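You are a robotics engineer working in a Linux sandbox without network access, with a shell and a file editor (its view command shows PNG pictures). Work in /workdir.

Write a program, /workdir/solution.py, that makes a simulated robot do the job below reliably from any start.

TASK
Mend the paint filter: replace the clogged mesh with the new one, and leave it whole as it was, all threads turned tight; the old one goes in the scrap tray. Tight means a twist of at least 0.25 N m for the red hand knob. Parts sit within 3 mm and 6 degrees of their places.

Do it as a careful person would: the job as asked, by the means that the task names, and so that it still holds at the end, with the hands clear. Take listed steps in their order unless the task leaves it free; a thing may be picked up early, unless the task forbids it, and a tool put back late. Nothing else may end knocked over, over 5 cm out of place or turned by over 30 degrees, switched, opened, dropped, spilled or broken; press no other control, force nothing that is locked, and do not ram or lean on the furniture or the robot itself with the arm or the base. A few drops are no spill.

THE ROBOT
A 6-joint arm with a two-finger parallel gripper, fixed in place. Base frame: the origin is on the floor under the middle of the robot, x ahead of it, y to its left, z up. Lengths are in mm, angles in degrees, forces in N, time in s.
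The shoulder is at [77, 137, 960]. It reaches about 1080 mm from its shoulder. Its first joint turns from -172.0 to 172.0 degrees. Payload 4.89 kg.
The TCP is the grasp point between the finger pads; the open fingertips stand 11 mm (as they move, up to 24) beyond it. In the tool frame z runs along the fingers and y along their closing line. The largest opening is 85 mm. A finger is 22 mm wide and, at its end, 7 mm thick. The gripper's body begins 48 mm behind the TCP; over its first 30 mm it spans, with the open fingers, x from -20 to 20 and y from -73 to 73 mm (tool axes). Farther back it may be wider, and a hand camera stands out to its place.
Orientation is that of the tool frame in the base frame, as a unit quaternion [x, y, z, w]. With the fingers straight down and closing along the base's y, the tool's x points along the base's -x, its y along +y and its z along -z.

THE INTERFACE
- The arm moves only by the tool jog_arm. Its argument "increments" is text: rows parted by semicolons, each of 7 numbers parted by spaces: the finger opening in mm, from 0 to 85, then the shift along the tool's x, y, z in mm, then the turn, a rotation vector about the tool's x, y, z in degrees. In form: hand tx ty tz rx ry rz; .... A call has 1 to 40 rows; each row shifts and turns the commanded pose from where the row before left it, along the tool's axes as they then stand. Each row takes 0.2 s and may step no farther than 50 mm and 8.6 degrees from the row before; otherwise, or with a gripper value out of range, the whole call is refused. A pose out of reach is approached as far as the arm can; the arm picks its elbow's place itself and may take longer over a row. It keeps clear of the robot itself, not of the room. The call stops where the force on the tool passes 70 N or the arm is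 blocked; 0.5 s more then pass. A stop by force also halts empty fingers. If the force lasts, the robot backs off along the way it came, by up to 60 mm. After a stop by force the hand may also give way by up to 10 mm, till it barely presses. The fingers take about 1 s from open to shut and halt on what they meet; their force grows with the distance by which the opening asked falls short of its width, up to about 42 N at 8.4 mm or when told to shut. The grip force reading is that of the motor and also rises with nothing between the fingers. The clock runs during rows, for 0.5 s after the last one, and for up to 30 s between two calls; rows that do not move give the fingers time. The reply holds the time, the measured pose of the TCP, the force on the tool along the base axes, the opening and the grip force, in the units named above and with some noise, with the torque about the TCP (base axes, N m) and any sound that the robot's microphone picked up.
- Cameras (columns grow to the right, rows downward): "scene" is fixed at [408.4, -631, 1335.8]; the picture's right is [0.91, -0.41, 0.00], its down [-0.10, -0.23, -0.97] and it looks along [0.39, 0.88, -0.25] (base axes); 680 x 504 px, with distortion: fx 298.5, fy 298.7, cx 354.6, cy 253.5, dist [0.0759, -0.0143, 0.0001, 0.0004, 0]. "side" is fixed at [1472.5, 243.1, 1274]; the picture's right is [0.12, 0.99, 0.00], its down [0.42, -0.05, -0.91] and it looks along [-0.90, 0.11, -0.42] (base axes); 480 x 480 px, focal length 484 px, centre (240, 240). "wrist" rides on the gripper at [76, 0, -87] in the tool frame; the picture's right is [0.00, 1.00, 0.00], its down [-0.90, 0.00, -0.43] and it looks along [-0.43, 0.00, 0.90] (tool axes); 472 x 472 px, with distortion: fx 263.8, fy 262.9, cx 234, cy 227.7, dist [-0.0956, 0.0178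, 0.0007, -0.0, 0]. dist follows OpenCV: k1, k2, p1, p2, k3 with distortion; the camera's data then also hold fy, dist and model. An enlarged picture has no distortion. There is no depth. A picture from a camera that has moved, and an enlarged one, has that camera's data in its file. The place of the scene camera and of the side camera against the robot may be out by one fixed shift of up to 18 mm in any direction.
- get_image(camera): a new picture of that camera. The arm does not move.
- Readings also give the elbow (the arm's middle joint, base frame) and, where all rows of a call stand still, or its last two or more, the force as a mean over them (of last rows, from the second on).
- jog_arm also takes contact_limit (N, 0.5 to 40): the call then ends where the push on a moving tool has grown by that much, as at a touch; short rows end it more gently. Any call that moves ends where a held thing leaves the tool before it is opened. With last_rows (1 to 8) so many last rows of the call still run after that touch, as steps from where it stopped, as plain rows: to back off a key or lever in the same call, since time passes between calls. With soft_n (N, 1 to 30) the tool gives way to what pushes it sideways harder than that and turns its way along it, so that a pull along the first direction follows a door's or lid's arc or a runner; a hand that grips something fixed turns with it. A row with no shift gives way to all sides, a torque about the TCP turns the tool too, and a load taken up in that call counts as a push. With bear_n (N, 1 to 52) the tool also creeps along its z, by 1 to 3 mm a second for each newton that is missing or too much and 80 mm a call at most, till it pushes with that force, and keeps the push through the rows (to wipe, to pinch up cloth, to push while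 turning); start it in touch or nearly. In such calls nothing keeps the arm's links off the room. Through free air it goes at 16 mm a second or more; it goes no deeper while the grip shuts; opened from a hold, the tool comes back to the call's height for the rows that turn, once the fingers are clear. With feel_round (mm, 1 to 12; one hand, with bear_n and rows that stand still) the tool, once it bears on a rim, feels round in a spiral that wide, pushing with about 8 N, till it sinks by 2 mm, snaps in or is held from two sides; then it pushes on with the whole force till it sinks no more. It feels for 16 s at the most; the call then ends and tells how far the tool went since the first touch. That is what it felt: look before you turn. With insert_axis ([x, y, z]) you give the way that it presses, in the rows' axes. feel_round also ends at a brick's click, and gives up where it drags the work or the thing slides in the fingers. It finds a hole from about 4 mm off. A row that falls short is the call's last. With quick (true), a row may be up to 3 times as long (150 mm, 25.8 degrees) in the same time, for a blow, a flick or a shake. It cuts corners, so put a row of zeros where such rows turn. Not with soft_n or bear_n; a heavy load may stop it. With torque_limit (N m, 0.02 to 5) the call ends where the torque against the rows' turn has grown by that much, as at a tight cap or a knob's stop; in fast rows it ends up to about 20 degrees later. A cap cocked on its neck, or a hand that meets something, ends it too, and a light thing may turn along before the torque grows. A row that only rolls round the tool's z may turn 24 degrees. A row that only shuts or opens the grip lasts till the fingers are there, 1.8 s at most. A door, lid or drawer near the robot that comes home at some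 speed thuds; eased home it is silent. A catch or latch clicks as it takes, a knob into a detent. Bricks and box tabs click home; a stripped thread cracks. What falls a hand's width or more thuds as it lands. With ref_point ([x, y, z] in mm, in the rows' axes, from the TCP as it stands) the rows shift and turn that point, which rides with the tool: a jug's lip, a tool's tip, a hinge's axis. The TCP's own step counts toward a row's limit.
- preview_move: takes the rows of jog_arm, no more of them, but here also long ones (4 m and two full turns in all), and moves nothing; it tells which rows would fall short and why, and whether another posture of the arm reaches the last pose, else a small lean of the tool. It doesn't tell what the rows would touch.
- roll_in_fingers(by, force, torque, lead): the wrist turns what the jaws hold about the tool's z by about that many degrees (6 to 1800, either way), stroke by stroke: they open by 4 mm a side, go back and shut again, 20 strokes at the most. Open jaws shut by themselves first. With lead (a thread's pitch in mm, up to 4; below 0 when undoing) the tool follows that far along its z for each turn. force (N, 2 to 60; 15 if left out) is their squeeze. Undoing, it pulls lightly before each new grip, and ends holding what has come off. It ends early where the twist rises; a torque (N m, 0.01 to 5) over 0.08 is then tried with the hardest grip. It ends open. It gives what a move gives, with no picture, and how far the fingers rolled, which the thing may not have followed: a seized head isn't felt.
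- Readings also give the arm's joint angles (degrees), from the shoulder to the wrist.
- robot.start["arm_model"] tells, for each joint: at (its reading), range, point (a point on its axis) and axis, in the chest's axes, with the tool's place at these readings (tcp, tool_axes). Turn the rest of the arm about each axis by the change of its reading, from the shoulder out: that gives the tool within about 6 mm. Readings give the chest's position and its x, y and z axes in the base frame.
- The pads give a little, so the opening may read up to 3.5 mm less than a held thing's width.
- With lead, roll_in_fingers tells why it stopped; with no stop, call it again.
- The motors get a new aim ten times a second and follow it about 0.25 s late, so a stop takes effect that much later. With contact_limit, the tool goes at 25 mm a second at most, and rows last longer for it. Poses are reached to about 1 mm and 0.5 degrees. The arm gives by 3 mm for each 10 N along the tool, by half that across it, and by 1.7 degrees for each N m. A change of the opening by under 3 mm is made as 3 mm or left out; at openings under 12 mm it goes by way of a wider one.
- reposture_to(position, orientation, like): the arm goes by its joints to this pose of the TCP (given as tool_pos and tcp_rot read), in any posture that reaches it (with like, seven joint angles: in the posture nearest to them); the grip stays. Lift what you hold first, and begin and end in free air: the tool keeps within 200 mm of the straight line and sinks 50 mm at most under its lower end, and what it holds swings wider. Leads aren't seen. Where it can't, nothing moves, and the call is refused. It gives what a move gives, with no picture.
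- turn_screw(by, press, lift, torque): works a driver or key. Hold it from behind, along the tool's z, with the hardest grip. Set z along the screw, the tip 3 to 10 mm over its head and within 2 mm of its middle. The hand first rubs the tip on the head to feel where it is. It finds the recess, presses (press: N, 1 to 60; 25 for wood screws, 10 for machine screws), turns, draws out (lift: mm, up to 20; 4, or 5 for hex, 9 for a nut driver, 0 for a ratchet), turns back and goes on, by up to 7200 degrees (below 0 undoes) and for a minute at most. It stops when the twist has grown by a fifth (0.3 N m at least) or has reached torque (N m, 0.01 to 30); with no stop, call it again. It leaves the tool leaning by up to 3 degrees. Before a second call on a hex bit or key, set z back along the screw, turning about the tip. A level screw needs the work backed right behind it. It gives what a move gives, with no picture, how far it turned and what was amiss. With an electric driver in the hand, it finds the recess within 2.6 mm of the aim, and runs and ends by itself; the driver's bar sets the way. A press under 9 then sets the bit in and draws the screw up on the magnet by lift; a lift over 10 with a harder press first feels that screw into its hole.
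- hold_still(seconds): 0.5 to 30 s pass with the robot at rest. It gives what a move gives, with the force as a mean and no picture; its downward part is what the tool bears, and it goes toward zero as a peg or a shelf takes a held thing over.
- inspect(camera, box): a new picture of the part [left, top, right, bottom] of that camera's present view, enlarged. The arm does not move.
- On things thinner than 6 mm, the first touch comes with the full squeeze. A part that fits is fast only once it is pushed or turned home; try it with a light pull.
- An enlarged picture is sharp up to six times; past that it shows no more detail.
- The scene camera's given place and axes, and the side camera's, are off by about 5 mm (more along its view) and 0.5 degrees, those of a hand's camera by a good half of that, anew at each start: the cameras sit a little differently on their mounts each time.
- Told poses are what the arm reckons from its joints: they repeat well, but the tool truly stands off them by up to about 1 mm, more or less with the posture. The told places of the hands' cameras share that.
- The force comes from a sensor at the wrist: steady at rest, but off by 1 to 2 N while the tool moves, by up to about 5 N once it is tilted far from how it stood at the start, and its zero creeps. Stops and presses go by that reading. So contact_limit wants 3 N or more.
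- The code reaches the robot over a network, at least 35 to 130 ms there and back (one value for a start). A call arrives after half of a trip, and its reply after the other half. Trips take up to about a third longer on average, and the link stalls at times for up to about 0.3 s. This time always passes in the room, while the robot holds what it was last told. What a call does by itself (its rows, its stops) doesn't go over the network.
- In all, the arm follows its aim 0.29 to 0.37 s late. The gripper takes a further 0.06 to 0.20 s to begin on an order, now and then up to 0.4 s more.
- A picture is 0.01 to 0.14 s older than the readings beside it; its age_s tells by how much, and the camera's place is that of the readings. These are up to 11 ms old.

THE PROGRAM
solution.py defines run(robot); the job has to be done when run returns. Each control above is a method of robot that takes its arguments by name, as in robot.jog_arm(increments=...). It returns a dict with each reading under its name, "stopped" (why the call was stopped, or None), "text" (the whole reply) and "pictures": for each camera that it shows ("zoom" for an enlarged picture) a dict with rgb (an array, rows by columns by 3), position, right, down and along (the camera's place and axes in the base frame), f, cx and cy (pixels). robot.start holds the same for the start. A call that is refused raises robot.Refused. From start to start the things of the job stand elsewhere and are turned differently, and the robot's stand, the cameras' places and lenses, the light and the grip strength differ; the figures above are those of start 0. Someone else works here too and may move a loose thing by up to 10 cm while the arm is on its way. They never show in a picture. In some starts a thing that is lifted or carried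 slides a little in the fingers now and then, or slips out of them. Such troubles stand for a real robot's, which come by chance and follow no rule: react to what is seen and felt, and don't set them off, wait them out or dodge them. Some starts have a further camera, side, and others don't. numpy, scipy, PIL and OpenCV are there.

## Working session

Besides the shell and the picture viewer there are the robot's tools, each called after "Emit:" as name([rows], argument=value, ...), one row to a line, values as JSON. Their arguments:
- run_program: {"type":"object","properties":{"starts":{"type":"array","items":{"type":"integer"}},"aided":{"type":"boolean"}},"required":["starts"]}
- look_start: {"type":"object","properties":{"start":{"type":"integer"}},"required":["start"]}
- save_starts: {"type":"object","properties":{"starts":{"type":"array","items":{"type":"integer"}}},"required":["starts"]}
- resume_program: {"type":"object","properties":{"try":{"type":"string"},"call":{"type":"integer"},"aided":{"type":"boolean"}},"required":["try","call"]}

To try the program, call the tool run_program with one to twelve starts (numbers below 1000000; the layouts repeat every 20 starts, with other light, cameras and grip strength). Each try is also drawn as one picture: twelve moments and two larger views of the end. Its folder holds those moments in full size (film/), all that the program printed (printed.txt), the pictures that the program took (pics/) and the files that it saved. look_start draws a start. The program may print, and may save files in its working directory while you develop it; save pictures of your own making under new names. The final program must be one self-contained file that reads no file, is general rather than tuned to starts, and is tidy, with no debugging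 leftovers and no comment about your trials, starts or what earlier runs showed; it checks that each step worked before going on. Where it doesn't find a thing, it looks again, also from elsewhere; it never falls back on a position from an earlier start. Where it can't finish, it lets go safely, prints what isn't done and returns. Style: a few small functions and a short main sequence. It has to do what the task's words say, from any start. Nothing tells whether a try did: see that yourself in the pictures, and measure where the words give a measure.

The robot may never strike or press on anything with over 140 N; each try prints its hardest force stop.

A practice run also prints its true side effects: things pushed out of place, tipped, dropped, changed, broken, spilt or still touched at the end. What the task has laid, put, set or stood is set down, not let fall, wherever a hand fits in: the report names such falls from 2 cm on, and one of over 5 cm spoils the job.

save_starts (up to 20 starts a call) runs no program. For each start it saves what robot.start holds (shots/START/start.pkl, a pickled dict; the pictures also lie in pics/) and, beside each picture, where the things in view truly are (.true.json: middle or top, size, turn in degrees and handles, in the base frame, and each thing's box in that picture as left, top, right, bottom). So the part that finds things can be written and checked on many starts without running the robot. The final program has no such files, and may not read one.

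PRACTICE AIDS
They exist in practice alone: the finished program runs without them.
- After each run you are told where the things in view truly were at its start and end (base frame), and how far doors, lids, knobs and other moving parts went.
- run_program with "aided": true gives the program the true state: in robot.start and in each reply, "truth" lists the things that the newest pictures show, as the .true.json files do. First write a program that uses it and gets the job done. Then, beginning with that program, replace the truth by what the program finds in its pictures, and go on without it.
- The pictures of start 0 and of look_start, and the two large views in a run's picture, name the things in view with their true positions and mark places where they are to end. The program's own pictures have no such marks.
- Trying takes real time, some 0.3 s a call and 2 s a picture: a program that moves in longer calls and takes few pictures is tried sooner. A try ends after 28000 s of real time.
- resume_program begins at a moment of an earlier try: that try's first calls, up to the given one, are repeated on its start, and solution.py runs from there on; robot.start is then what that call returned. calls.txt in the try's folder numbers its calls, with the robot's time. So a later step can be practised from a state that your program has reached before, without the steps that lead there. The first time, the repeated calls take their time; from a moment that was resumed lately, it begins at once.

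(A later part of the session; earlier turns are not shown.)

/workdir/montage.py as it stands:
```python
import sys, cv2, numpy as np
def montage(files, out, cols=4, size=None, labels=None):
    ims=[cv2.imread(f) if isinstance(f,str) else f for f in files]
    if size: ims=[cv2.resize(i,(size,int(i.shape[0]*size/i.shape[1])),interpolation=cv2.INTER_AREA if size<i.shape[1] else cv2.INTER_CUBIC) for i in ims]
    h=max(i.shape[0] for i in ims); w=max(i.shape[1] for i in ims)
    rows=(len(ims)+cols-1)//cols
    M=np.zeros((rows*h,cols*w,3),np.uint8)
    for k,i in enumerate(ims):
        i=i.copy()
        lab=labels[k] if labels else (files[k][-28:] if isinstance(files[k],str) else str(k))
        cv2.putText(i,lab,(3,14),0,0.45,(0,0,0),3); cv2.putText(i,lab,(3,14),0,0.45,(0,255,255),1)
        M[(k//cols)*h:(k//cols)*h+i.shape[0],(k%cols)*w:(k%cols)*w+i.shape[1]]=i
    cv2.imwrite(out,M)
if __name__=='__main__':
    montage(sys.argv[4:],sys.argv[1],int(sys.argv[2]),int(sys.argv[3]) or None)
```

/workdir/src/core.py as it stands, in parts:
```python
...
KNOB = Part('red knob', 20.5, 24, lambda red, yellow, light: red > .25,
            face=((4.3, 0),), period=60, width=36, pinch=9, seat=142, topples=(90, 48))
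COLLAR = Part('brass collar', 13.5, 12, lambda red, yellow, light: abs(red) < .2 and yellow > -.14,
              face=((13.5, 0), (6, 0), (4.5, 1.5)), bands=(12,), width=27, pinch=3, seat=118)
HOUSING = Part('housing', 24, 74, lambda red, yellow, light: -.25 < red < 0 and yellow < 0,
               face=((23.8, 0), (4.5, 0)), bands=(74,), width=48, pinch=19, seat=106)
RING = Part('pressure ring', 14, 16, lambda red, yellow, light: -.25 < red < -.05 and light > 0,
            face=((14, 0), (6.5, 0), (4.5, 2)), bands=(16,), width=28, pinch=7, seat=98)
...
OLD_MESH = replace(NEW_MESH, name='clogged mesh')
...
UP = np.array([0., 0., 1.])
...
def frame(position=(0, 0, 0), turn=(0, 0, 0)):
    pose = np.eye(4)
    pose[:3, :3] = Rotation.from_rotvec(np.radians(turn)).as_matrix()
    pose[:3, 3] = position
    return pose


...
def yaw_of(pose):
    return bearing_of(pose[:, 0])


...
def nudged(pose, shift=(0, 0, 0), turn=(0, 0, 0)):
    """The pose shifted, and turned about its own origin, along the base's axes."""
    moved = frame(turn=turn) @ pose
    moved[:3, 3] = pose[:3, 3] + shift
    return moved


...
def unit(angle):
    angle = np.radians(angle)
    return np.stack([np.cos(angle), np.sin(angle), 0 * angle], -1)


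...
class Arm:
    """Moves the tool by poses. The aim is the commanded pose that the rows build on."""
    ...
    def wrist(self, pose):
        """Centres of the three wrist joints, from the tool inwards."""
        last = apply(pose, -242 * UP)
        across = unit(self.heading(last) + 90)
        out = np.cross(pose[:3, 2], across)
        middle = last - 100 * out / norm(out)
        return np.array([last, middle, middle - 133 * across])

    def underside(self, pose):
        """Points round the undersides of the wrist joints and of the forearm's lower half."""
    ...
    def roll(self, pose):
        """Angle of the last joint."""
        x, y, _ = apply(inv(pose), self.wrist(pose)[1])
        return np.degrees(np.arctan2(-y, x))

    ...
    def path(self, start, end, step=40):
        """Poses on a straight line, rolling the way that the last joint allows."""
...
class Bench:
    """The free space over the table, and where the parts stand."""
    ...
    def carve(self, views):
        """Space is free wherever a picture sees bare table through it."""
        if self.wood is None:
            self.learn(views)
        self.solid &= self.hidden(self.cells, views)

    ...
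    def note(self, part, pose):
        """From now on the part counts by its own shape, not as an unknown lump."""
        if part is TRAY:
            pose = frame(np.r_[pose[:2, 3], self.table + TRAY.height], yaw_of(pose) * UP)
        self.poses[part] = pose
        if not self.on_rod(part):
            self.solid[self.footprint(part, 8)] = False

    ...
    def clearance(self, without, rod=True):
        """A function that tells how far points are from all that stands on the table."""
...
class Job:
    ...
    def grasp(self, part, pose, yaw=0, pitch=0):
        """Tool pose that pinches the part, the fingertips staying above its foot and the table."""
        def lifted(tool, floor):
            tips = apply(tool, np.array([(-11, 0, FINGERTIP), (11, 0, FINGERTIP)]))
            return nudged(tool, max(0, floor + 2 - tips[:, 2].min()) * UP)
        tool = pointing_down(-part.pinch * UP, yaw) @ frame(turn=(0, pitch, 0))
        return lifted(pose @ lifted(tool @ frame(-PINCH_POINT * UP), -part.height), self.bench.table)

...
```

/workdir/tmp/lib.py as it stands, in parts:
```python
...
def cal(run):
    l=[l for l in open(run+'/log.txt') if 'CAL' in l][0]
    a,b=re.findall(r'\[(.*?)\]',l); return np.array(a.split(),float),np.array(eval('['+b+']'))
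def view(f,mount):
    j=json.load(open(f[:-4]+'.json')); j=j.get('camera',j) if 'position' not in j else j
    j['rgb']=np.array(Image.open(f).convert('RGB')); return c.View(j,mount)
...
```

Emit:
run_program(starts=[32,33,34,35,36,37,38,39,40,41,42,43])

```text
start 32: the program ran to its end; ended at 862 s after 416 calls; force stops 0; side effects: none; picture: runs/020_start32/film.png
truly, at the start (base frame, mm): new mesh middle [505.0, 315.0, 760.0], turned 140.0 degrees; filter housing middle [510.0, 375.0, 804.0], turned 0.0 degrees; brass seal collar middle [510.0, 375.0, 847.0], turned 0.0 degrees; red hand knob middle [510.0, 375.0, 865.0], turned 0.0 degrees; scrap tray top [654.0, 445.0, 739.0], turned 32.0 degrees; rock wool slab middle [205.0, 510.0, 826.0], turned 0.0 degrees; steel upright middle [160.0, 400.0, 827.0], turned 0.0 degrees; steel upright middle [250.0, 400.0, 827.0], turned 0.0 degrees; steel upright middle [160.0, 310.0, 827.0], turned 0.0 degrees; steel upright middle [250.0, 310.0, 827.0], turned 0.0 degrees; leaflet middle [-95.0, 689.0, 868.0], turned 0.0 degrees; upright socket box middle [155.0, 238.0, 790.0], turned 0.0 degrees
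truly, at the end (base frame, mm): new mesh middle [510.0, 375.0, 792.0], turned -131.0 degrees; filter housing middle [510.0, 375.0, 804.0], turned -16.0 degrees; brass seal collar middle [509.0, 375.0, 847.0], turned 0.0 degrees; red hand knob middle [510.0, 375.0, 865.0], turned 25.0 degrees; clogged mesh middle [654.0, 446.0, 764.0], turned -120.0 degrees; scrap tray top [654.0, 445.0, 739.0], turned 32.0 degrees; scrap tray middle [654.0, 445.0, 750.0], turned 32.0 degrees; steel upright middle [250.0, 400.0, 827.0], turned 0.0 degrees; steel upright middle [250.0, 310.0, 827.0], turned 0.0 degrees; rock wool slab middle [205.0, 510.0, 826.0], turned 0.0 degrees; steel upright middle [160.0, 400.0, 827.0], turned 0.0 degrees; black leakage switch middle [828.0, 330.0, 772.0], turned 0.0 degrees; steel upright middle [160.0, 310.0, 827.0], turned 0.0 degrees; leaflet middle [508.0, 748.0, 868.0], turned 18.0 degrees; white blanking piece middle [815.0, 470.0, 746.0], turned 0.0 degrees; upright socket box middle [155.0, 238.0, 790.0], turned 0.0 degrees

start 33: the program ran to its end; ended at 871 s after 398 calls; force stops 0; side effects: none; picture: runs/020_start33/film.png
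truly, at the start (base frame, mm): new mesh middle [698.0, 378.0, 760.0], turned 86.0 degrees; filter housing middle [660.0, 475.0, 804.0], turned 0.0 degrees; brass seal collar middle [660.0, 475.0, 847.0], turned 0.0 degrees; red hand knob middle [660.0, 475.0, 865.0], turned 0.0 degrees; scrap tray top [845.0, 438.0, 739.0], turned -22.0 degrees; steel upright middle [310.0, 500.0, 827.0], turned 0.0 degrees; steel upright middle [310.0, 410.0, 827.0], turned 0.0 degrees; rock wool slab middle [355.0, 610.0, 826.0], turned 0.0 degrees; steel upright middle [400.0, 500.0, 827.0], turned 0.0 degrees; steel upright middle [400.0, 410.0, 827.0], turned 0.0 degrees; upright socket box middle [305.0, 338.0, 790.0], turned 0.0 degrees; leaflet middle [55.0, 789.0, 868.0], turned 0.0 degrees; short top track middle [60.0, 347.0, 748.0], turned 0.0 degrees
truly, at the end (base frame, mm): new mesh middle [660.0, 475.0, 792.0], turned -108.0 degrees; filter housing middle [660.0, 475.0, 804.0], turned 150.0 degrees; brass seal collar middle [660.0, 475.0, 847.0], turned 0.0 degrees; red hand knob middle [660.0, 475.0, 865.0], turned 26.0 degrees; clogged mesh middle [823.0, 449.0, 764.0], turned -60.0 degrees; scrap tray top [845.0, 438.0, 739.0], turned -22.0 degrees; steel upright middle [400.0, 500.0, 827.0], turned 0.0 degrees; scrap tray middle [845.0, 438.0, 750.0], turned -22.0 degrees; steel upright middle [400.0, 410.0, 827.0], turned 0.0 degrees; leaflet middle [636.0, 778.0, 868.0], turned 18.0 degrees; rock wool slab middle [355.0, 610.0, 826.0], turned 0.0 degrees; steel upright middle [310.0, 500.0, 827.0], turned 0.0 degrees; black leakage switch middle [978.0, 430.0, 772.0], turned 0.0 degrees; steel upright middle [310.0, 410.0, 827.0], turned 0.0 degrees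; white blanking piece middle [965.0, 570.0, 746.0], turned 0.0 degrees; upright socket box middle [305.0, 338.0, 790.0], turned 0.0 degrees

start 34: the program ran to its end; ended at 631 s after 307 calls; force stops 0; side effects: none; picture: runs/020_start34/film.png
truly, at the start (base frame, mm): new mesh middle [391.0, 420.0, 760.0], turned 169.0 degrees; filter housing middle [560.0, 525.0, 804.0], turned 0.0 degrees; brass seal collar middle [560.0, 525.0, 847.0], turned 0.0 degrees; red hand knob middle [560.0, 525.0, 865.0], turned 0.0 degrees; scrap tray top [764.0, 480.0, 739.0], turned 22.0 degrees; steel upright middle [210.0, 550.0, 827.0], turned 0.0 degrees; steel upright middle [210.0, 460.0, 827.0], turned 0.0 degrees; steel upright middle [300.0, 550.0, 827.0], turned 0.0 degrees; steel upright middle [300.0, 460.0, 827.0], turned 0.0 degrees; rock wool slab middle [255.0, 660.0, 826.0], turned 0.0 degrees; upright socket box middle [205.0, 388.0, 790.0], turned 0.0 degrees; short top track middle [-40.0, 397.0, 748.0], turned 0.0 degrees
truly, at the end (base frame, mm): new mesh middle [391.0, 420.0, 760.0], turned 169.0 degrees; filter housing middle [560.0, 525.0, 804.0], turned 0.0 degrees; brass seal collar middle [560.0, 525.0, 847.0], turned 0.0 degrees; red hand knob middle [632.0, 631.0, 747.0], turned -180.0 degrees; scrap tray top [764.0, 480.0, 739.0], turned 22.0 degrees; steel upright middle [300.0, 460.0, 827.0], turned 0.0 degrees; steel upright middle [300.0, 550.0, 827.0], turned 0.0 degrees; upright socket box middle [205.0, 388.0, 790.0], turned 0.0 degrees; steel upright middle [210.0, 460.0, 827.0], turned 0.0 degrees; steel upright middle [210.0, 550.0, 827.0], turned 0.0 degrees; rock wool slab middle [255.0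, 660.0, 826.0], turned 0.0 degrees; scrap tray middle [764.0, 480.0, 750.0], turned 22.0 degrees; leaflet middle [546.0, 794.0, 868.0], turned 12.0 degrees; black leakage switch middle [878.0, 480.0, 772.0], turned 0.0 degrees
Looking again: the brass collar slipped out of the fingers.
Stopped, as the brass collar is not to be found on the table. Not done: take off the brass collar; take off the housing; take off the pressure ring; scrap the clogged mesh; fit the new mesh; fit the pressure ring; fit the housing; fit the brass collar; fit the red knob; tighten the knob

start 35: the program ran to its end; ended at 887 s after 415 calls; force stops 0; side effects: none; picture: runs/020_start35/film.png
truly, at the start (base frame, mm): new mesh middle [783.0, 60.0, 760.0], turned 89.0 degrees; filter housing middle [732.0, 11.0, 804.0], turned -45.0 degrees; brass seal collar middle [732.0, 11.0, 847.0], turned -45.0 degrees; red hand knob middle [732.0, 11.0, 865.0], turned -45.0 degrees; scrap tray top [813.0, -118.0, 739.0], turned -58.0 degrees
truly, at the end (base frame, mm): new mesh middle [732.0, 11.0, 792.0], turned 150.0 degrees; filter housing middle [732.0, 11.0, 804.0], turned -15.0 degrees; brass seal collar middle [732.0, 11.0, 847.0], turned -75.0 degrees; red hand knob middle [732.0, 11.0, 865.0], turned 40.0 degrees; clogged mesh middle [813.0, -117.0, 764.0], turned -150.0 degrees; scrap tray top [813.0, -118.0, 739.0], turned -58.0 degrees; scrap tray middle [813.0, -118.0, 750.0], turned -58.0 degrees; leaflet middle [921.0, 207.0, 868.0], turned -31.0 degrees; steel upright middle [566.0, 212.0, 827.0], turned -45.0 degrees; steel upright middle [502.0, 149.0, 827.0], turned -45.0 degrees; rock wool slab middle [612.0, 322.0, 826.0], turned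 -45.0 degrees; black leakage switch middle [925.0, -246.0, 772.0], turned -45.0 degrees; steel upright middle [502.0, 276.0, 827.0], turned -45.0 degrees; steel upright middle [438.0, 212.0, 827.0], turned -45.0 degrees; white blanking piece middle [1015.0, -138.0, 746.0], turned -45.0 degrees; upright socket box middle [384.0, 165.0, 790.0], turned -45.0 degrees

start 36: the program ran to its end; ended at 898 s after 430 calls; force stops 0; side effects: none; picture: runs/020_start36/film.png
truly, at the start (base frame, mm): new mesh middle [484.0, 559.0, 760.0], turned 122.0 degrees; filter housing middle [560.0, 475.0, 804.0], turned 0.0 degrees; brass seal collar middle [560.0, 475.0, 847.0], turned 0.0 degrees; red hand knob middle [560.0, 475.0, 865.0], turned 0.0 degrees; scrap tray top [727.0, 448.0, 739.0], turned -17.0 degrees; steel upright middle [300.0, 410.0, 827.0], turned 0.0 degrees; steel upright middle [210.0, 410.0, 827.0], turned 0.0 degrees; upright socket box middle [205.0, 338.0, 790.0], turned 0.0 degrees; steel upright middle [300.0, 500.0, 827.0], turned 0.0 degrees; steel upright middle [210.0, 500.0, 827.0], turned 0.0 degrees
truly, at the end (base frame, mm): new mesh middle [560.0, 475.0, 792.0], turned 107.0 degrees; filter housing middle [559.0, 475.0, 804.0], turned -30.0 degrees; brass seal collar middle [560.0, 475.0, 847.0], turned 53.0 degrees; red hand knob middle [560.0, 475.0, 865.0], turned 83.0 degrees; clogged mesh middle [726.0, 449.0, 764.0], turned 30.0 degrees; scrap tray top [727.0, 448.0, 739.0], turned -17.0 degrees; scrap tray middle [727.0, 448.0, 750.0], turned -17.0 degrees; steel upright middle [300.0, 500.0, 827.0], turned 0.0 degrees; steel upright middle [300.0, 410.0, 827.0], turned 0.0 degrees;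 leaflet middle [533.0, 807.0, 868.0], turned 2.0 degrees; rock wool slab middle [255.0, 610.0, 826.0], turned 0.0 degrees; steel upright middle [210.0, 500.0, 827.0], turned 0.0 degrees; black leakage switch middle [878.0, 430.0, 772.0], turned 0.0 degrees; steel upright middle [210.0, 410.0, 827.0], turned 0.0 degrees; white blanking piece middle [865.0, 570.0, 746.0], turned 0.0 degrees; upright socket box middle [205.0, 338.0, 790.0], turned 0.0 degrees
Looking again: the brass collar slipped out of the fingers.

start 37: the program ran to its end; ended at 867 s after 419 calls; force stops 0; side effects: none; picture: runs/020_start37/film.png
truly, at the start (base frame, mm): new mesh middle [405.0, 376.0, 760.0], turned -12.0 degrees; filter housing middle [610.0, 425.0, 804.0], turned 0.0 degrees; brass seal collar middle [610.0, 425.0, 847.0], turned 0.0 degrees; red hand knob middle [610.0, 425.0, 865.0], turned 0.0 degrees; scrap tray top [771.0, 522.0, 739.0], turned -9.0 degrees; steel upright middle [260.0, 450.0, 827.0], turned 0.0 degrees; leaflet middle [5.0, 739.0, 868.0], turned 0.0 degrees; rock wool slab middle [305.0, 560.0, 826.0], turned 0.0 degrees; steel upright middle [260.0, 360.0, 827.0], turned 0.0 degrees; steel upright middle [350.0, 450.0, 827.0], turned 0.0 degrees
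truly, at the end (base frame, mm): new mesh middle [609.0, 425.0, 792.0], turned -147.0 degrees; filter housing middle [610.0, 425.0, 804.0], turned 10.0 degrees; brass seal collar middle [610.0, 425.0, 847.0], turned 0.0 degrees; red hand knob middle [610.0, 425.0, 865.0], turned -39.0 degrees; clogged mesh middle [770.0, 523.0, 764.0], turned 60.0 degrees; scrap tray top [771.0, 522.0, 739.0], turned -9.0 degrees; scrap tray middle [771.0, 522.0, 750.0], turned -9.0 degrees; steel upright middle [350.0, 450.0, 827.0], turned 0.0 degrees; steel upright middle [350.0, 360.0, 827.0], turned 0.0 degrees; rock wool slab middle [305.0, 560.0, 826.0], turned 0.0 degrees; black leakage switch middle [928.0, 380.0, 772.0], turned 0.0 degrees; steel upright middle [260.0, 450.0, 827.0], turned 0.0 degrees; white blanking piece middle [915.0, 520.0, 746.0], turned 0.0 degrees; steel upright middle [260.0, 360.0, 827.0], turned 0.0 degrees; leaflet middle [685.0, 807.0, 868.0], turned -16.0 degrees; upright socket box middle [255.0, 288.0, 790.0], turned 0.0 degrees
Looking again: the red knob slipped out of the fingers.

start 38: the program ran to its end; ended at 936 s after 424 calls; force stops 0; side effects: none; picture: runs/020_start38/film.png
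truly, at the start (base frame, mm): new mesh middle [624.0, 651.0, 760.0], turned -22.0 degrees; filter housing middle [710.0, 525.0, 804.0], turned 0.0 degrees; brass seal collar middle [710.0, 525.0, 847.0], turned 0.0 degrees; red hand knob middle [710.0, 525.0, 865.0], turned 0.0 degrees; scrap tray top [919.0, 491.0, 739.0], turned 7.0 degrees; steel upright middle [450.0, 460.0, 827.0], turned 0.0 degrees; upright socket box middle [355.0, 388.0, 790.0], turned 0.0 degrees; steel upright middle [360.0, 460.0, 827.0], turned 0.0 degrees
truly, at the end (base frame, mm): new mesh middle [710.0, 524.0, 792.0], turned -75.0 degrees; filter housing middle [710.0, 525.0, 804.0], turned 45.0 degrees; brass seal collar middle [711.0, 525.0, 847.0], turned 15.0 degrees; red hand knob middle [710.0, 525.0, 865.0], turned 28.0 degrees; clogged mesh middle [907.0, 480.0, 764.0], turned 68.0 degrees; scrap tray top [919.0, 491.0, 739.0], turned 7.0 degrees; steel upright middle [450.0, 550.0, 827.0], turned 0.0 degrees; steel upright middle [450.0, 460.0, 827.0], turned 0.0 degrees; scrap tray middle [919.0, 491.0, 750.0], turned 7.0 degrees; leaflet middle [783.0, 843.0, 868.0], turned 0.0 degrees; rock wool slab middle [405.0, 660.0, 826.0], turned 0.0 degrees; black leakage switch middle [1028.0, 480.0, 772.0], turned 0.0 degrees; steel upright middle [360.0, 550.0, 827.0], turned 0.0 degrees; steel upright middle [360.0, 460.0, 827.0], turned 0.0 degrees; white blanking piece middle [1015.0, 620.0, 746.0], turned 0.0 degrees; upright socket box middle [355.0, 388.0, 790.0], turned 0.0 degrees
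Looking again: the new mesh is not where it was.

start 39: the program ran to its end; ended at 814 s after 412 calls; force stops 0; side effects: none; picture: runs/020_start39/film.png
truly, at the start (base frame, mm): new mesh middle [843.0, 426.0, 760.0], turned -117.0 degrees; filter housing middle [710.0, 375.0, 804.0], turned 0.0 degrees; brass seal collar middle [710.0, 375.0, 847.0], turned 0.0 degrees; red hand knob middle [710.0, 375.0, 865.0], turned 0.0 degrees; scrap tray top [570.0, 401.0, 739.0], turned 92.0 degrees; steel upright middle [360.0, 400.0, 827.0], turned 0.0 degrees; steel upright middle [360.0, 310.0, 827.0], turned 0.0 degrees; rock wool slab middle [405.0, 510.0, 826.0], turned 0.0 degrees; steel upright middle [450.0, 400.0, 827.0], turned 0.0 degrees; short top track middle [110.0, 247.0, 748.0], turned 0.0 degrees; steel upright middle [450.0, 310.0, 827.0], turned 0.0 degrees; upright socket box middle [355.0, 238.0, 790.0], turned 0.0 degrees; leaflet middle [105.0, 689.0, 868.0], turned 0.0 degrees
truly, at the end (base frame, mm): new mesh middle [710.0, 375.0, 792.0], turned -118.0 degrees; filter housing middle [711.0, 375.0, 804.0], turned -4.0 degrees; brass seal collar middle [710.0, 375.0, 847.0], turned -75.0 degrees; red hand knob middle [710.0, 375.0, 865.0], turned 29.0 degrees; clogged mesh middle [570.0, 400.0, 764.0], turned 150.0 degrees; scrap tray top [570.0, 401.0, 739.0], turned 92.0 degrees; scrap tray middle [570.0, 401.0, 750.0], turned 92.0 degrees; steel upright middle [450.0, 400.0, 827.0], turned 0.0 degrees; steel upright middle [450.0, 310.0, 827.0], turned 0.0 degrees; rock wool slab middle [405.0, 510.0, 826.0], turned 0.0 degrees; leaflet middle [684.0, 724.0, 868.0], turned 19.0 degrees; steel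 upright middle [360.0, 400.0, 827.0], turned 0.0 degrees; black leakage switch middle [1028.0, 330.0, 772.0], turned 0.0 degrees; steel upright middle [360.0, 310.0, 827.0], turned 0.0 degrees; white blanking piece middle [1015.0, 470.0, 746.0], turned 0.0 degrees; upright socket box middle [355.0, 238.0, 790.0], turned 0.0 degrees
Looking again: the brass collar slipped out of the fingers.

start 40: the program ran to its end; ended at 836 s after 403 calls; force stops 0; side effects: none; picture: runs/020_start40/film.png
truly, at the start (base frame, mm): new mesh middle [758.0, 515.0, 760.0], turned -160.0 degrees; filter housing middle [660.0, 375.0, 804.0], turned 0.0 degrees; brass seal collar middle [660.0, 375.0, 847.0], turned 0.0 degrees; red hand knob middle [660.0, 375.0, 865.0], turned 0.0 degrees; scrap tray top [826.0, 295.0, 739.0], turned 3.0 degrees; steel upright middle [400.0, 310.0, 827.0], turned 0.0 degrees; upright socket box middle [305.0, 238.0, 790.0], turned 0.0 degrees; steel upright middle [310.0, 310.0, 827.0], turned 0.0 degrees; steel upright middle [400.0, 400.0, 827.0], turned 0.0 degrees
truly, at the end (base frame, mm): new mesh middle [660.0, 374.0, 792.0], turned 124.0 degrees; filter housing middle [660.0, 374.0, 804.0], turned -43.0 degrees; brass seal collar middle [661.0, 375.0, 847.0], turned 60.0 degrees; red hand knob middle [660.0, 375.0, 865.0], turned 24.0 degrees; clogged mesh middle [825.0, 292.0, 764.0], turned 0.0 degrees; scrap tray top [826.0, 295.0, 739.0], turned 3.0 degrees; scrap tray middle [826.0, 295.0, 750.0], turned 3.0 degrees; steel upright middle [400.0, 400.0, 827.0], turned 0.0 degrees; steel upright middle [400.0, 310.0, 827.0], turned 0.0 degrees; leaflet middle [775.0, 670.0, 868.0], turned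 4.0 degrees; rock wool slab middle [355.0, 510.0, 826.0], turned 0.0 degrees; black leakage switch middle [978.0, 330.0, 772.0], turned 0.0 degrees; steel upright middle [310.0, 400.0, 827.0], turned 0.0 degrees; steel upright middle [310.0, 310.0, 827.0], turned 0.0 degrees; white blanking piece middle [965.0, 470.0, 746.0], turned 0.0 degrees; upright socket box middle [305.0, 238.0, 790.0], turned 0.0 degrees

start 41: the program ran to its end; ended at 817 s after 400 calls; force stops 0; side effects: none; picture: runs/020_start41/film.png
truly, at the start (base frame, mm): new mesh middle [589.0, 519.0, 760.0], turned -92.0 degrees; filter housing middle [660.0, 375.0, 804.0], turned 0.0 degrees; brass seal collar middle [660.0, 375.0, 847.0], turned 0.0 degrees; red hand knob middle [660.0, 375.0, 865.0], turned 0.0 degrees; scrap tray top [852.0, 349.0, 739.0], turned -14.0 degrees; steel upright middle [400.0, 310.0, 827.0], turned 0.0 degrees; steel upright middle [400.0, 400.0, 827.0], turned 0.0 degrees; steel upright middle [310.0, 310.0, 827.0], turned 0.0 degrees; steel upright middle [310.0, 400.0, 827.0], turned 0.0 degrees; upright socket box middle [305.0, 238.0, 790.0], turned 0.0 degrees; rock wool slab middle [355.0, 510.0, 826.0], turned 0.0 degrees
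truly, at the end (base frame, mm): new mesh middle [660.0, 374.0, 792.0], turned -120.0 degrees; filter housing middle [660.0, 375.0, 804.0], turned -15.0 degrees; brass seal collar middle [661.0, 375.0, 847.0], turned 0.0 degrees; red hand knob middle [660.0, 375.0, 865.0], turned 24.0 degrees; clogged mesh middle [828.0, 355.0, 764.0], turned -30.0 degrees; scrap tray top [852.0, 349.0, 739.0], turned -14.0 degrees; steel upright middle [400.0, 400.0, 827.0], turned 0.0 degrees; scrap tray middle [852.0, 349.0, 750.0], turned -14.0 degrees; steel upright middle [400.0, 310.0, 827.0], turned 0.0 degrees; leaflet middle [767.0, 674.0, 868.0], turned -7.0 degrees; rock wool slab middle [355.0, 510.0, 826.0], turned 0.0 degrees; steel upright middle [310.0, 400.0, 827.0], turned 0.0 degrees; black leakage switch middle [978.0, 330.0, 772.0], turned 0.0 degrees; steel upright middle [310.0, 310.0, 827.0], turned 0.0 degrees; white blanking piece middle [965.0, 470.0, 746.0], turned 0.0 degrees; upright socket box middle [305.0, 238.0, 790.0], turned 0.0 degrees

start 42: the program ran to its end; ended at 601 s after 277 calls; force stops 0; side effects: none; picture: runs/020_start42/film.png
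truly, at the start (base frame, mm): new mesh middle [585.0, 461.0, 760.0], turned 89.0 degrees; filter housing middle [710.0, 475.0, 804.0], turned 0.0 degrees; brass seal collar middle [710.0, 475.0, 847.0], turned 0.0 degrees; red hand knob middle [710.0, 475.0, 865.0], turned 0.0 degrees; scrap tray top [820.0, 616.0, 739.0], turned -3.0 degrees; steel upright middle [360.0, 500.0, 827.0], turned 0.0 degrees; rock wool slab middle [405.0, 610.0, 826.0], turned 0.0 degrees; steel upright middle [360.0, 410.0, 827.0], turned 0.0 degrees; leaflet middle [105.0, 789.0, 868.0], turned 0.0 degrees; steel upright middle [450.0, 500.0, 827.0], turned 0.0 degrees; steel upright middle [450.0, 410.0, 827.0], turned 0.0 degrees; upright socket box middle [355.0, 338.0, 790.0], turned 0.0 degrees; short top track middle [110.0, 347.0, 748.0], turned 0.0 degrees
truly, at the end (base frame, mm): new mesh middle [709.0, 475.0, 792.0], turned -31.0 degrees; white pressure ring middle [886.0, 400.0, 743.0], turned 0.0 degrees; filter housing middle [785.0, 369.0, 772.0], turned 0.0 degrees; brass seal collar middle [636.0, 580.0, 741.0], turned -1.0 degrees; red hand knob middle [697.0, 369.0, 747.0], turned 0.0 degrees; clogged mesh middle [861.0, 606.0, 764.0], turned 59.0 degrees; scrap tray top [820.0, 616.0, 739.0], turned -3.0 degrees; black leakage switch middle [1028.0, 430.0, 772.0], turned 0.0 degrees; orange surge cartridge middle [1065.0, 350.0, 760.0], turned 0.0 degrees; red main switch middle [1098.0, 460.0, 772.0], turned 0.0 degrees; orange surge cartridge middle [1105.0, 350.0, 760.0], turned 0.0 degrees; white blanking piece middle [1015.0, 570.0, 746.0], turned 0.0 degrees
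Looking again: the pressure ring is not where it was.
Stopped, as the place for the pressure ring is out of reach. Not done: fit the pressure ring; fit the housing; fit the brass collar; fit the red knob; tighten the knob

start 43: the program ran to its end; ended at 838 s after 394 calls; force stops 0; side effects: none; picture: runs/020_start43/film.png
truly, at the start (base frame, mm): new mesh middle [404.0, 711.0, 760.0], turned 132.0 degrees; filter housing middle [560.0, 525.0, 804.0], turned 0.0 degrees; brass seal collar middle [560.0, 525.0, 847.0], turned 0.0 degrees; red hand knob middle [560.0, 525.0, 865.0], turned 0.0 degrees; scrap tray top [721.0, 519.0, 739.0], turned 10.0 degrees; steel upright middle [210.0, 550.0, 827.0], turned 0.0 degrees; steel upright middle [210.0, 460.0, 827.0], turned 0.0 degrees; rock wool slab middle [255.0, 660.0, 826.0], turned 0.0 degrees; steel upright middle [300.0, 550.0, 827.0], turned 0.0 degrees; steel upright middle [300.0, 460.0, 827.0], turned 0.0 degrees; leaflet middle [-45.0, 839.0, 868.0], turned 0.0 degrees; upright socket box middle [205.0, 388.0, 790.0], turned 0.0 degrees; short top track middle [-40.0, 397.0, 748.0], turned 0.0 degrees
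truly, at the end (base frame, mm): new mesh middle [560.0, 525.0, 792.0], turned 87.0 degrees; filter housing middle [560.0, 524.0, 804.0], turned 0.0 degrees; brass seal collar middle [561.0, 525.0, 847.0], turned 0.0 degrees; red hand knob middle [560.0, 525.0, 865.0], turned 91.0 degrees; clogged mesh middle [719.0, 519.0, 764.0], turned -120.0 degrees; scrap tray top [721.0, 519.0, 739.0], turned 10.0 degrees; scrap tray middle [721.0, 519.0, 750.0], turned 10.0 degrees; steel upright middle [300.0, 550.0, 827.0], turned 0.0 degrees; steel upright middle [300.0, 460.0, 827.0], turned 0.0 degrees; rock wool slab middle [255.0, 660.0, 826.0], turned 0.0 degrees; black leakage switch middle [878.0, 480.0, 772.0], turned 0.0 degrees; steel upright middle [210.0, 550.0, 827.0], turned 0.0 degrees; steel upright middle [210.0, 460.0, 827.0], turned 0.0 degrees; white blanking piece middle [865.0, 620.0, 746.0], turned 0.0 degrees; leaflet middle [633.0, 894.0, 868.0], turned -4.0 degrees; upright socket box middle [205.0, 388.0, 790.0], turned 0.0 degrees
```

```bash
cd /workdir && grep -n "slipped" runs/020_start34/log.txt && awk '/PLAN brass collar/{f=1} f' runs/020_start34/log.txt | grep -v "survey/fly\|look_round/stoop" | cut -c1-200 | head -40
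```

```text
140:## Looking again: the brass collar slipped out of the fingers.
   PLAN brass collar [558.6 525.6 867.4] roll 6 tilt 0 gap 60 inside 0
127 267s take_off/pick/reach_for/set_fingers [626.5 637.1 829.7] tilt 0.3 j6 -80.6 F [ 0.7 -0.3 -0.3] T 0.01 w 39.6  
128 272s take_off/pick/reach_for/travel/approach/fly [558.  525.9 915.3] tilt 0.2 j6 6.1 F [ 0.2 -0.3 -0.2] T 0.01 w 39.6  
129 274s take_off/pick/reach_for/travel [557.9 526.  895.5] tilt 0.2 j6 6.1 F [ 0.6 -0.4  0.2] T 0.02 w 39.6  
130    SEE brass collar ok [558.9 525.5 852.7] off [ 0.3 -0.1 -0.2] tilt 0/None az -117 yaw -0 sc 0.56 q 0.78 
131 276s take_off/pick/reach_for [557.8 526.1 885.3] tilt 0.2 j6 6.1 F [ 0.  -0.1  0.3] T 0.03 w 39.6  
132 278s take_off/pick/reach_for [558.6 525.1 866.9] tilt 0.2 j6 6.0 F [ 0.3  0.  -0.1] T 0.02 w 39.6  
133    SEE brass collar ok [558.8 525.5 852.7] off [-0.1 -0.  -0. ] tilt 0/None az -67 yaw -0 sc 0.52 q 0.74 
134 280s take_off/pick/close_on/set_fingers [558.9 524.8 867.1] tilt 0.1 j6 6.1 F [ 1.  -3.1  0.2] T 0.01 w 26.7  
135 282s take_off/pick/rise [558.7 525.4 908.6] tilt 0.2 j6 6.0 F [ 0.4  0.  -1. ] T 0.0 w 26.7  
136    SEE brass collar ok [557.8 526.7 894.3] off [-0.7  0.6  0.1] tilt 0/None az -39 yaw -0 sc 0.57 q 0.91 
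   HOLD [ 0.1  1.6 14.3] axis [-0.2 -0.1]
   PLAN brass collar [724.5 614.3 761.2] roll 4 tilt 0 gap 35 inside 0
137 284s take_off/park/set_down/carry_to/travel/approach/fly [604.6 550.1 918.6] tilt 1.5 j6 5.5 F [ 0.1 -0.2  0.1] T 0.01 w 14.5 stopped in row 5: the held thing left the tool; the commande 
## Looking again: the brass collar slipped out of the fingers.
138 286s let_go/release/set_fingers [604.4 550.1 918.8] tilt 1.4 j6 5.5 F [ 0.5 -0.2 -0.3] T 0.01 w 39.6  
139 288s let_go [604.4 550.  963.8] tilt 1.4 j6 5.5 F [ 0.4  0.1 -0.6] T -0.01 w 39.6  
140 290s locate/look_at/fly [604.1 550.9 964.1] tilt 0.2 j6 5.7 F [ 0.3 -0.3  0.1] T 0.0 w 39.6  
141    SEE brass collar NONE [603.5 557.1 911.8] off [-0.5  5.5  7.5] tilt 4/None az -105 yaw -0 sc 0.11 q 0.18 
   places brass collar [(0.22, [621.0, 555.0]), (0.2, [620.0, 494.0]), (0.18, [496.0, 495.0]), (0.18, [611.0, 525.0]), (0.17, [497.0, 556.0]), (0.17, [632.0, 632.0])]
158 330s locate/search/pick_out/look_at/fly [ 653.5  509.7 1095. ] tilt 0.0 j6 -162.0 F [ 0.7 -0.2 -0.2] T 0.01 w 39.6  
159    SEE brass collar NONE [650.2 512.4 765.6] off [-3.3  3.2 18.7] tilt 4/None az -117 yaw -0 sc 0.13 q 0.22 
160 333s locate/search/pick_out/look_at/fly [ 471.6  519.2 1094.9] tilt 0.0 j6 -152.3 F [ 0.6 -0.4 -0.2] T 0.0 w 39.6  
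161    SEE brass collar NONE [471.8 517.5 754. ] off [ 1.2 -1.5  7.1] tilt 5/None az -47 yaw -0 sc 0.13 q 0.25 
162 336s locate/search/pick_out/look_at/fly [ 594.8  654.9 1094.2] tilt 5.7 j6 -151.0 F [ 0.3 -0.1 -0.1] T 0.01 w 39.6  
163    SEE brass collar NONE [600.8 656.1 765.4] off [ 6.6  1.7 18.5] tilt 6/None az -176 yaw -0 sc 0.08 q 0.17 
   LUMPS [] truth []
166    FIT brass collar q 0.24 sc 0.17 [599.4 551.7 723.7] tilt 91 az 9
169    FIT brass collar q 0.24 sc 0.22 [618.5 558.4 741.6] tilt 87 az -52
172    FIT brass collar q 0.22 sc 0.22 [604.6 560.6 724.1] tilt 87 az -95
174    FIT brass collar q 0.30 sc 0.25 [603.2 531.9 777.1] tilt 96 az -126
177    FIT brass collar q 0.25 sc 0.12 [601.3 549.6 756. ] tilt 94 az -171
180    FIT brass collar q 0.23 sc 0.15 [603.9 564.2 758.2] tilt 87 az 146
182    FIT brass collar q 0.27 sc 0.20 [603.8 550.6 754.7] tilt 88 az 105
185    FIT brass collar q 0.29 sc 0.22 [615.5 545.7 734.7] tilt 95 az 67
   places brass collar [(0.17, [865.0, 606.0]), (0.17, [935.0, 440.0]), (0.17, [621.0, 495.0]), (0.17, [865.0, 635.0]), (0.17, [621.0, 555.0]), (0.16, [609.0, 525.0])]
202 422s locate/search/pick_out/look_at/fly [ 917.8  432.9 1094.9] tilt 30.0 j6 -165.5 F [ 1.3 -0.1  0.7] T 0.06 w 39.6  
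203    SEE brass collar NONE [940.6 442.1 777.8] off [ 5.4  2.2 30.9] tilt 20/None az 46 yaw -2 sc 0.09 q 0.24 
204 425s locate/search/pick_out/look_at/fly [ 808.8  601.5 1094.9] tilt 30.2 j6 -151.1 F [ 1.6 -0.5  0.7] T 0.1 w 39.6  
205    SEE brass collar NONE [858.8 631.2 761.3] off [-6.3 -4.  14.4] tilt 13/None az -20 yaw 1 sc 0.19 q 0.21 
```

```bash
cd /workdir && tail -32 runs/020_start42/log.txt | grep -v "survey/fly" | cut -c1-200; grep -n "PLAN" runs/020_start42/log.txt | cut -c1-120
```

```text
   HOLD [-5.  -1.1 10.3] axis [-22.9  -0. ]
244 524s fit [702.5 469.4 930.7] tilt 23.9 j6 -4.0 F [ 0.4  0.2 -0.7] T -0.01 w 29.5  
245 525s fit [702.4 469.4 930.7] tilt 23.9 j6 -4.0 F [-0.2  0.1 -0.5] T -0.02 w 29.5  
246 534s fit/slide_down/rise [702.1 470.  824.4] tilt 23.8 j6 -4.0 F [0.6 0.2 0.1] T 0.0 w 29.5 stopped in row 39: the force on the tool changed by as much  
247 535s fit/release/set_fingers [702.1 470.  824.3] tilt 23.8 j6 -4.0 F [ 0.4  0.1 -0.6] T 0.01 w 42.5  
248 537s let_go [701.7 470.  868.9] tilt 23.8 j6 -4.0 F [ 0.6  0.4 -1.3] T -0.04 w 42.5  
249 541s locate/look_at/fly [710.9 473.5 916.8] tilt 0.2 j6 -3.9 F [ 0.7  0.4 -0.2] T 0.0 w 42.5  
250    SEE new mesh ok [709.9 473.2 816.9] off [-0.3 -0.3 -0.1] tilt 1/None az 134 yaw -120 sc 0.41 q 0.74 
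## Done: fit the new mesh
   PLAN pressure ring [845.6 442.3 761.9] roll 6 tilt 0 gap 30 inside 0
251 543s fit/pick/reach_for/set_fingers [710.9 473.5 916.8] tilt 0.2 j6 -3.9 F [ 0.6  0.4 -0.2] T -0.01 w 39.6  
252 546s fit/pick/reach_for/travel/approach/fly [845.8 441.6 916.3] tilt 6.0 j6 5.5 F [ 0.6  0.2 -0.4] T -0.02 w 39.6  
253 548s fit/pick/reach_for/travel/approach [846.2 442.  793.8] tilt 0.3 j6 5.9 F [1.2 0.3 0.2] T -0.01 w 39.6  
254 550s fit/pick/reach_for/travel [846.2 442.  793.8] tilt 0.3 j6 5.9 F [0.9 0.  0.3] T -0.02 w 39.6  
255    SEE pressure ring NONE [848.3 434.5 763.2] off [ 2.7 -7.8 11.8] tilt 8/None az 74 yaw -0 sc 0.09 q 0.02 
## Looking again: the pressure ring is not where it was.
256 552s let_go [845.7 442.6 838.9] tilt 2.8 j6 5.6 F [ 0.9  0.  -0.8] T -0.02 w 39.6  
257 554s locate/look_at/fly [845.7 442.5 838.9] tilt 3.0 j6 5.5 F [ 0.4  0.1 -0.8] T -0.03 w 39.6  
258    SEE pressure ring NONE [844.5 428.1 760.3] off [ -1.1 -14.3   9. ] tilt 1/None az -62 yaw 0 sc 0.07 q 0.02 
   places pressure ring [(0.52, [886.0, 397.0]), (0.28, [637.0, 577.0]), (0.19, [1017.0, 582.0]), (0.19, [696.0, 365.0]), (0.18, [1085.0, 389.0]), (0.17, [773.0, 442.0])]
275 598s locate/search/pick_out/look_at/fly [ 882.4  396.4 1095.5] tilt 21.3 j6 -158.9 F [ 0.7 -0.6 -0.6] T 0.04 w 39.6  
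276    SEE pressure ring ok [885.5 397.2 752.2] off [-0.1  0.1  0.9] tilt 1/None az -10 yaw 0 sc 0.52 q 0.83 
## Stopped, as the place for the pressure ring is out of reach. Not done: fit the pressure ring; fit the housing; fit the brass collar; fit the red knob; tighten the knob
277 601s _run_module_as_main/_run_code/let_go [ 883.5  396.6 1140.4] tilt 23.8 j6 -158.9 F [ 0.6 -0.3 -0.8] T -0.03 w 39.6  
40:   PLAN red knob [710.5 472.9 885.8] roll 26 tilt 0 gap 83 inside 0
112:   PLAN red knob [695.5 365.1 768.1] roll 79 tilt 1 gap 31 inside 0
126:   PLAN brass collar [710.5 472.9 867.8] roll -4 tilt 0 gap 80 inside 0
138:   PLAN brass collar [635.7 579.4 762.8] roll 6 tilt 0 gap 32 inside 0
151:   PLAN housing [710.5 472.9 839.8] roll -4 tilt 0 gap 55 inside 0
163:   PLAN housing [784.6 369.5 807.6] roll -12 tilt 0 gap 30 inside 0
176:   PLAN pressure ring [710.5 472.9 843.8] roll -4 tilt 0 gap 55 inside 0
188:   PLAN pressure ring [845.  444.4 761.3] roll -9 tilt 0 gap 28 inside 0
201:   PLAN clogged mesh [710.5 472.9 826.8] roll -4 tilt 0 gap 40 inside 0
215:   PLAN clogged mesh [840.4 594.  798.2] roll -60 tilt 21 gap 18 inside 0
241:   PLAN new mesh [591.5 455.3 793.3] roll -129 tilt 24 gap 29 inside 0
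255:   PLAN new mesh [704.7 468.5 824.6] roll -4 tilt 24 gap 35 inside 0
268:   PLAN pressure ring [845.6 442.3 761.9] roll 6 tilt 0 gap 30 inside 0
```

```bash
cd /workdir && cat tmp/lib.py tmp/t13.py tmp/drops.py | head -120; ls runs/020_start42/*.png; grep -n "CAL" runs/020_start42/log.txt
```

```text
import sys,json,re,glob,numpy as np,cv2
sys.path.insert(0,'/workdir/src'); import core as c
from PIL import Image
np.set_printoptions(precision=2,suppress=True,linewidth=170)
def cal(run):
    l=[l for l in open(run+'/log.txt') if 'CAL' in l][0]
    a,b=re.findall(r'\[(.*?)\]',l); return np.array(a.split(),float),np.array(eval('['+b+']'))
def view(f,mount):
    j=json.load(open(f[:-4]+'.json')); j=j.get('camera',j) if 'position' not in j else j
    j['rgb']=np.array(Image.open(f).convert('RGB')); return c.View(j,mount)
def rect(v,centre,half,step,yaw=0):
    a=np.arange(-half,half+step/2,step)
    pts=c.apply(c.frame(centre,yaw*c.UP),c.grid(a,a,[0])[:,:,0])
    return np.uint8(np.clip(v.colours(pts),0,255)).transpose(1,0,2)[::-1].copy()
import sys,time; sys.path.insert(0,'tmp')
from drops import *
from core import *
import types
# offline dry run of the planning for fallen parts
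class R:
    start={'chest position':[0,0,960],'tool_pos':[555,73,1070],'tcp_rot':[0,1,0,0],'wrist_torque':[0,0,0],'gripper_width':85,'stopped':None}
rng=np.random.default_rng(1)
for d in cases():
    t=d['truth']; part=P[d['part']]
    if t['tilt']==0 or (t['tilt']==180 and part is not KNOB): continue
    job=Job.__new__(Job); job.arm=Arm(R()); job.held=None
    b=job.bench=Bench(frame(d['knob'])); b.carve([view(f,d['mount']) for f in d['first']])
    views=[view(f,d['mount']) for f in d['wide']]; b.carve(views); b.poses.pop(part)
    lumps=b.new_lumps(part,views,frame(d['spot']))
    pose=frame(t['centre'],t['tilt']*unit(rng.uniform(0,360)))@frame(part.height/2*UP) if t['tilt']<180 else frame(np.add(t['centre'],(0,0,3)))
    b.note(part,pose)
    tool,gaps=job.plan_grasp(part)
    job.held,job.in_hand=part,inv(tool)@pose
    res=[]; job.set_down=lambda o:res.append(job.roomiest(part,[(o@inv(job.in_hand),0)]))
    up=b.is_upturned(part); job.park(); t2,g2=res[0]; end=t2@job.in_hand
    print(d['run'][9:],part.name,t['tilt'],up,'lumps',[round(norm(l[:2]-t['centre'][:2])) for l in lumps],'| tool tilt %.0f alpha %.0f gap %.0f | set tilt %.0f part tilt %.0f z %.0f gap %.0f roll %.0f'%(180-tilt_of(tool),180-tilt_of(job.in_hand),gaps.min(),180-tilt_of(t2),tilt_of(end),end[2,3]-b.table,g2.min(),job.arm.roll(t2)))
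import sys; sys.path.insert(0,'tmp')
from lib import *
P={p.name:p for p in (c.KNOB,c.COLLAR,c.HOUSING,c.RING,c.NEW_MESH,c.OLD_MESH,c.TRAY)}
def cases():
    for r in sorted(glob.glob('runs/017_*')):
        k,mount=cal(r)
        files=sorted(glob.glob(r+'/pics/*_wrist.png')+glob.glob(r+'/pics/*_zoom.png'))[1:]
        # call number of each picture
        calls=[int(l.split()[0].rstrip(':.')) for l in open(r+'/calls.txt') if 'get_image' in l or 'inspect' in l]
        assert len(calls)==len(files),(len(calls),len(files))
        first=[f for f,n in zip(files,calls) if 'wrist' in f and n>25][:8]
        for d in json.load(open(r+'/drops.json')):
            later=[f for f,n in zip(files,calls) if n>d['survey']]
            if d['truth']['centre'][2]<700 or d['truth']['centre'][2]>800: continue
            yield dict(d,run=r,mount=mount,knob=k,wide=later[:8],close=later[8:17],first=first)
if __name__=='__main__':
    fs=[]
    for d in cases():
        print(d['run'],d['part'],d['truth']['centre'],d['truth']['tilt'],d['truth']['yaw'],d['close'][-1])
        fs.append(d['close'][-1])
    import os; os.system('python3 montage.py tmp/m.png 8 190 '+' '.join(fs))
runs/020_start42/film.png
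runs/020_start42/map041.png
runs/020_start42/map045.png
runs/020_start42/map224.png
runs/020_start42/map274.png
24:   CAL [710.5 472.9 877.3] [-1.59, -0.11, -2.67, 0.06, 0.02, 0.03]
```

```bash
cd /workdir && cat > tmp/t14.py <<'EOF'
import sys; sys.path.insert(0,'tmp')
from lib import *
from core import *
class R:
    start={'chest position':[0,0,960],'tool_pos':[555,73,1070],'tcp_rot':[0,1,0,0],'wrist_torque':[0,0,0],'gripper_width':85,'stopped':None}
def job_of(run):
    k,mount=cal(run)
    job=Job.__new__(Job); job.arm=Arm(R()); job.held=None
    files=sorted(glob.glob(run+'/pics/*_wrist.png'))
    views=[v for v in (view(f,mount) for f in files) if 1150<v.eye[2]<1215]
    b=job.bench=Bench(frame(k)); b.carve(views[:8]); b.carve(views[8:])
    return job
if __name__=='__main__':
    job=job_of('runs/020_start42'); b=job.bench; arm=job.arm
    for p,x in ((HOUSING,(785,369,809)),(KNOB,(697,369,759)),(COLLAR,(636,580,747)),(RING,(885.5,397,751))): b.note(p,frame(x))
    b.poses.pop(OLD_MESH)
    cl=b.clearance(RING)
    for pitch in range(0,37,4):
        best=[]
        for yaw in range(0,360,15):
            t=job.grasp(RING,b.poses[RING],yaw,pitch)
            u=cl(arm.underside(t)).reshape(6,7).min(1)
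            best.append((round(norm(arm.wrist(nudged(t,45*UP))[2]-arm.shoulder)),yaw,round(arm.roll(t)),u.round().tolist(),arm.wrist(t)[2].round().tolist()))
        print(pitch,min(best))
EOF
python3 tmp/t14.py
```

```text
0 (811, 0, 17, [79.0, 76.0, 15.0, 20.0, 30.0, 35.0], [830.0, 240.0, 1004.0])
4 (792, 210, 167, [94.0, 65.0, 10.0, 25.0, 40.0, 50.0], [814.0, 232.0, 997.0])
8 (774, 210, 167, [85.0, 56.0, 0.0, 20.0, 45.0, 50.0], [798.0, 223.0, 989.0])
12 (757, 210, 167, [78.0, 43.0, 0.0, 15.0, 45.0, 50.0], [783.0, 215.0, 980.0])
16 (740, 210, 167, [69.0, 31.0, 0.0, 10.0, 40.0, 50.0], [768.0, 207.0, 969.0])
20 (724, 210, 167, [58.0, 25.0, 0.0, 5.0, 35.0, 50.0], [755.0, 199.0, 958.0])
24 (709, 210, 167, [45.0, 20.0, 0.0, 0.0, 30.0, 50.0], [742.0, 191.0, 945.0])
28 (695, 210, 167, [38.0, 10.0, 0.0, 0.0, 25.0, 50.0], [730.0, 184.0, 932.0])
32 (682, 210, 167, [26.0, 5.0, 0.0, 0.0, 15.0, 50.0], [718.0, 178.0, 917.0])
36 (671, 210, 168, [20.0, 0.0, 0.0, 0.0, 5.0, 50.0], [708.0, 171.0, 902.0])
```

View /workdir/runs/020_start42/map274.png

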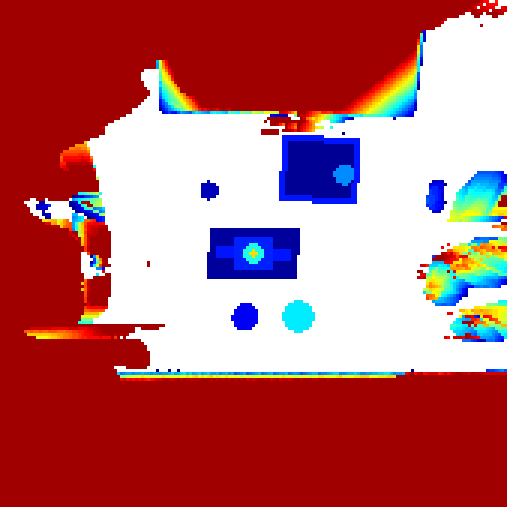

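```bash
cd /workdir && cat > tmp/t15.py <<'EOF'
import sys; sys.path.insert(0,'tmp')
from lib import *
from core import *
for run in sorted(glob.glob('runs/01[56]_*')+glob.glob('runs/020_*')):
    try: k,mount=cal(run)
    except Exception: continue
    files=sorted(glob.glob(run+'/pics/*_wrist.png'))[:40]
    views=[v for v in (view(f,mount) for f in files) if 1130<v.eye[2]<1215]
    b=Bench(frame(k)); b.carve(views[:8])
    bare=b.cells[~b.solid[...,0],0]; normals=unit(np.arange(360.))
    reach=np.sort(bare@normals.T,0); rim,inner=reach[-60],reach[-260]
    th=np.where(rim<0,rim-inner,999); j=th.argmin()
    far=abs((np.arange(360)-j+180)%360-180)>30
    print(run[5:],len(bare),'best %d th %.0f dist %.0f'%(j,th[j],rim[j]-k@normals[j]),'| other %d th %.0f'%(np.where(far,th,9999).argmin(),th[far].min()),'plate %.0f'%yaw_of(b.plate))
EOF
python3 tmp/t15.py
```

```text
015_start1 14468 best 173 th 16 dist 426 | other 272 th 22 plate -1
015_start10 14644 best 271 th 8 dist 208 | other 168 th 20 plate -1
015_start11 17197 best 270 th 5 dist 420 | other 183 th 25 plate 1
015_start12 15519 best 270 th 5 dist 195 | other 172 th 16 plate 1
015_start13 14565 best 270 th 5 dist 195 | other 180 th 10 plate 1
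015_start14 17709 best 270 th 5 dist 420 | other 181 th 12 plate 1
015_start16 15366 best 177 th 15 dist 415 | other 237 th 35 plate -1
015_start18 17154 best 269 th 8 dist 418 | other 174 th 22 plate -1
015_start2 14700 best 272 th 13 dist 208 | other 173 th 16 plate -1
015_start5 18893 best 271 th 9 dist 422 | other 177 th 24 plate -1
015_start6 14514 best 270 th 5 dist 195 | other 177 th 23 plate 1
015_start9 14539 best 270 th 5 dist 195 | other 174 th 15 plate -1
016_start20 13601 best 269 th 6 dist 198 | other 171 th 19 plate -1
016_start21 14093 best 177 th 18 dist 410 | other 220 th 41 plate -1
016_start22 16219 best 269 th 12 dist 419 | other 179 th 15 plate -1
016_start23 15048 best 179 th 26 dist 401 | other 216 th 28 plate -1
016_start24 17451 best 185 th 19 dist 410 | other 263 th 21 plate -1
016_start25 17062 best 181 th 14 dist 418 | other 270 th 15 plate -1
016_start26 15355 best 270 th 5 dist 195 | other 180 th 15 plate 1
016_start27 15239 best 174 th 18 dist 426 | other 231 th 43 plate 1
016_start28 14064 best 270 th 5 dist 195 | other 175 th 21 plate -1
016_start29 16409 best 264 th 19 dist 428 | other 188 th 20 plate -1
016_start30 14703 best 270 th 5 dist 195 | other 173 th 17 plate -1
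020_start32 15882 best 270 th 5 dist 195 | other 180 th 15 plate -1
020_start33 17576 best 269 th 9 dist 418 | other 181 th 12 plate 1
020_start34 15178 best 271 th 12 dist 417 | other 178 th 20 plate 1
020_start35 11923 best 183 th 21 dist 413 | other 220 th 23 plate -45
020_start36 18347 best 271 th 9 dist 420 | other 174 th 15 plate -1
020_start37 14863 best 270 th 5 dist 195 | other 175 th 16 plate -1
020_start38 14430 best 270 th 5 dist 205 | other 177 th 18 plate -1
020_start39 16469 best 182 th 14 dist 416 | other 261 th 20 plate 1
020_start40 13870 best 174 th 21 dist 422 | other 249 th 27 plate -1
020_start41 13384 best 270 th 5 dist 195 | other 174 th 18 plate -1
020_start42 14860 best 270 th 5 dist 195 | other 180 th 10 plate 1
020_start43 15246 best 270 th 5 dist 195 | other 181 th 15 plate -1
```

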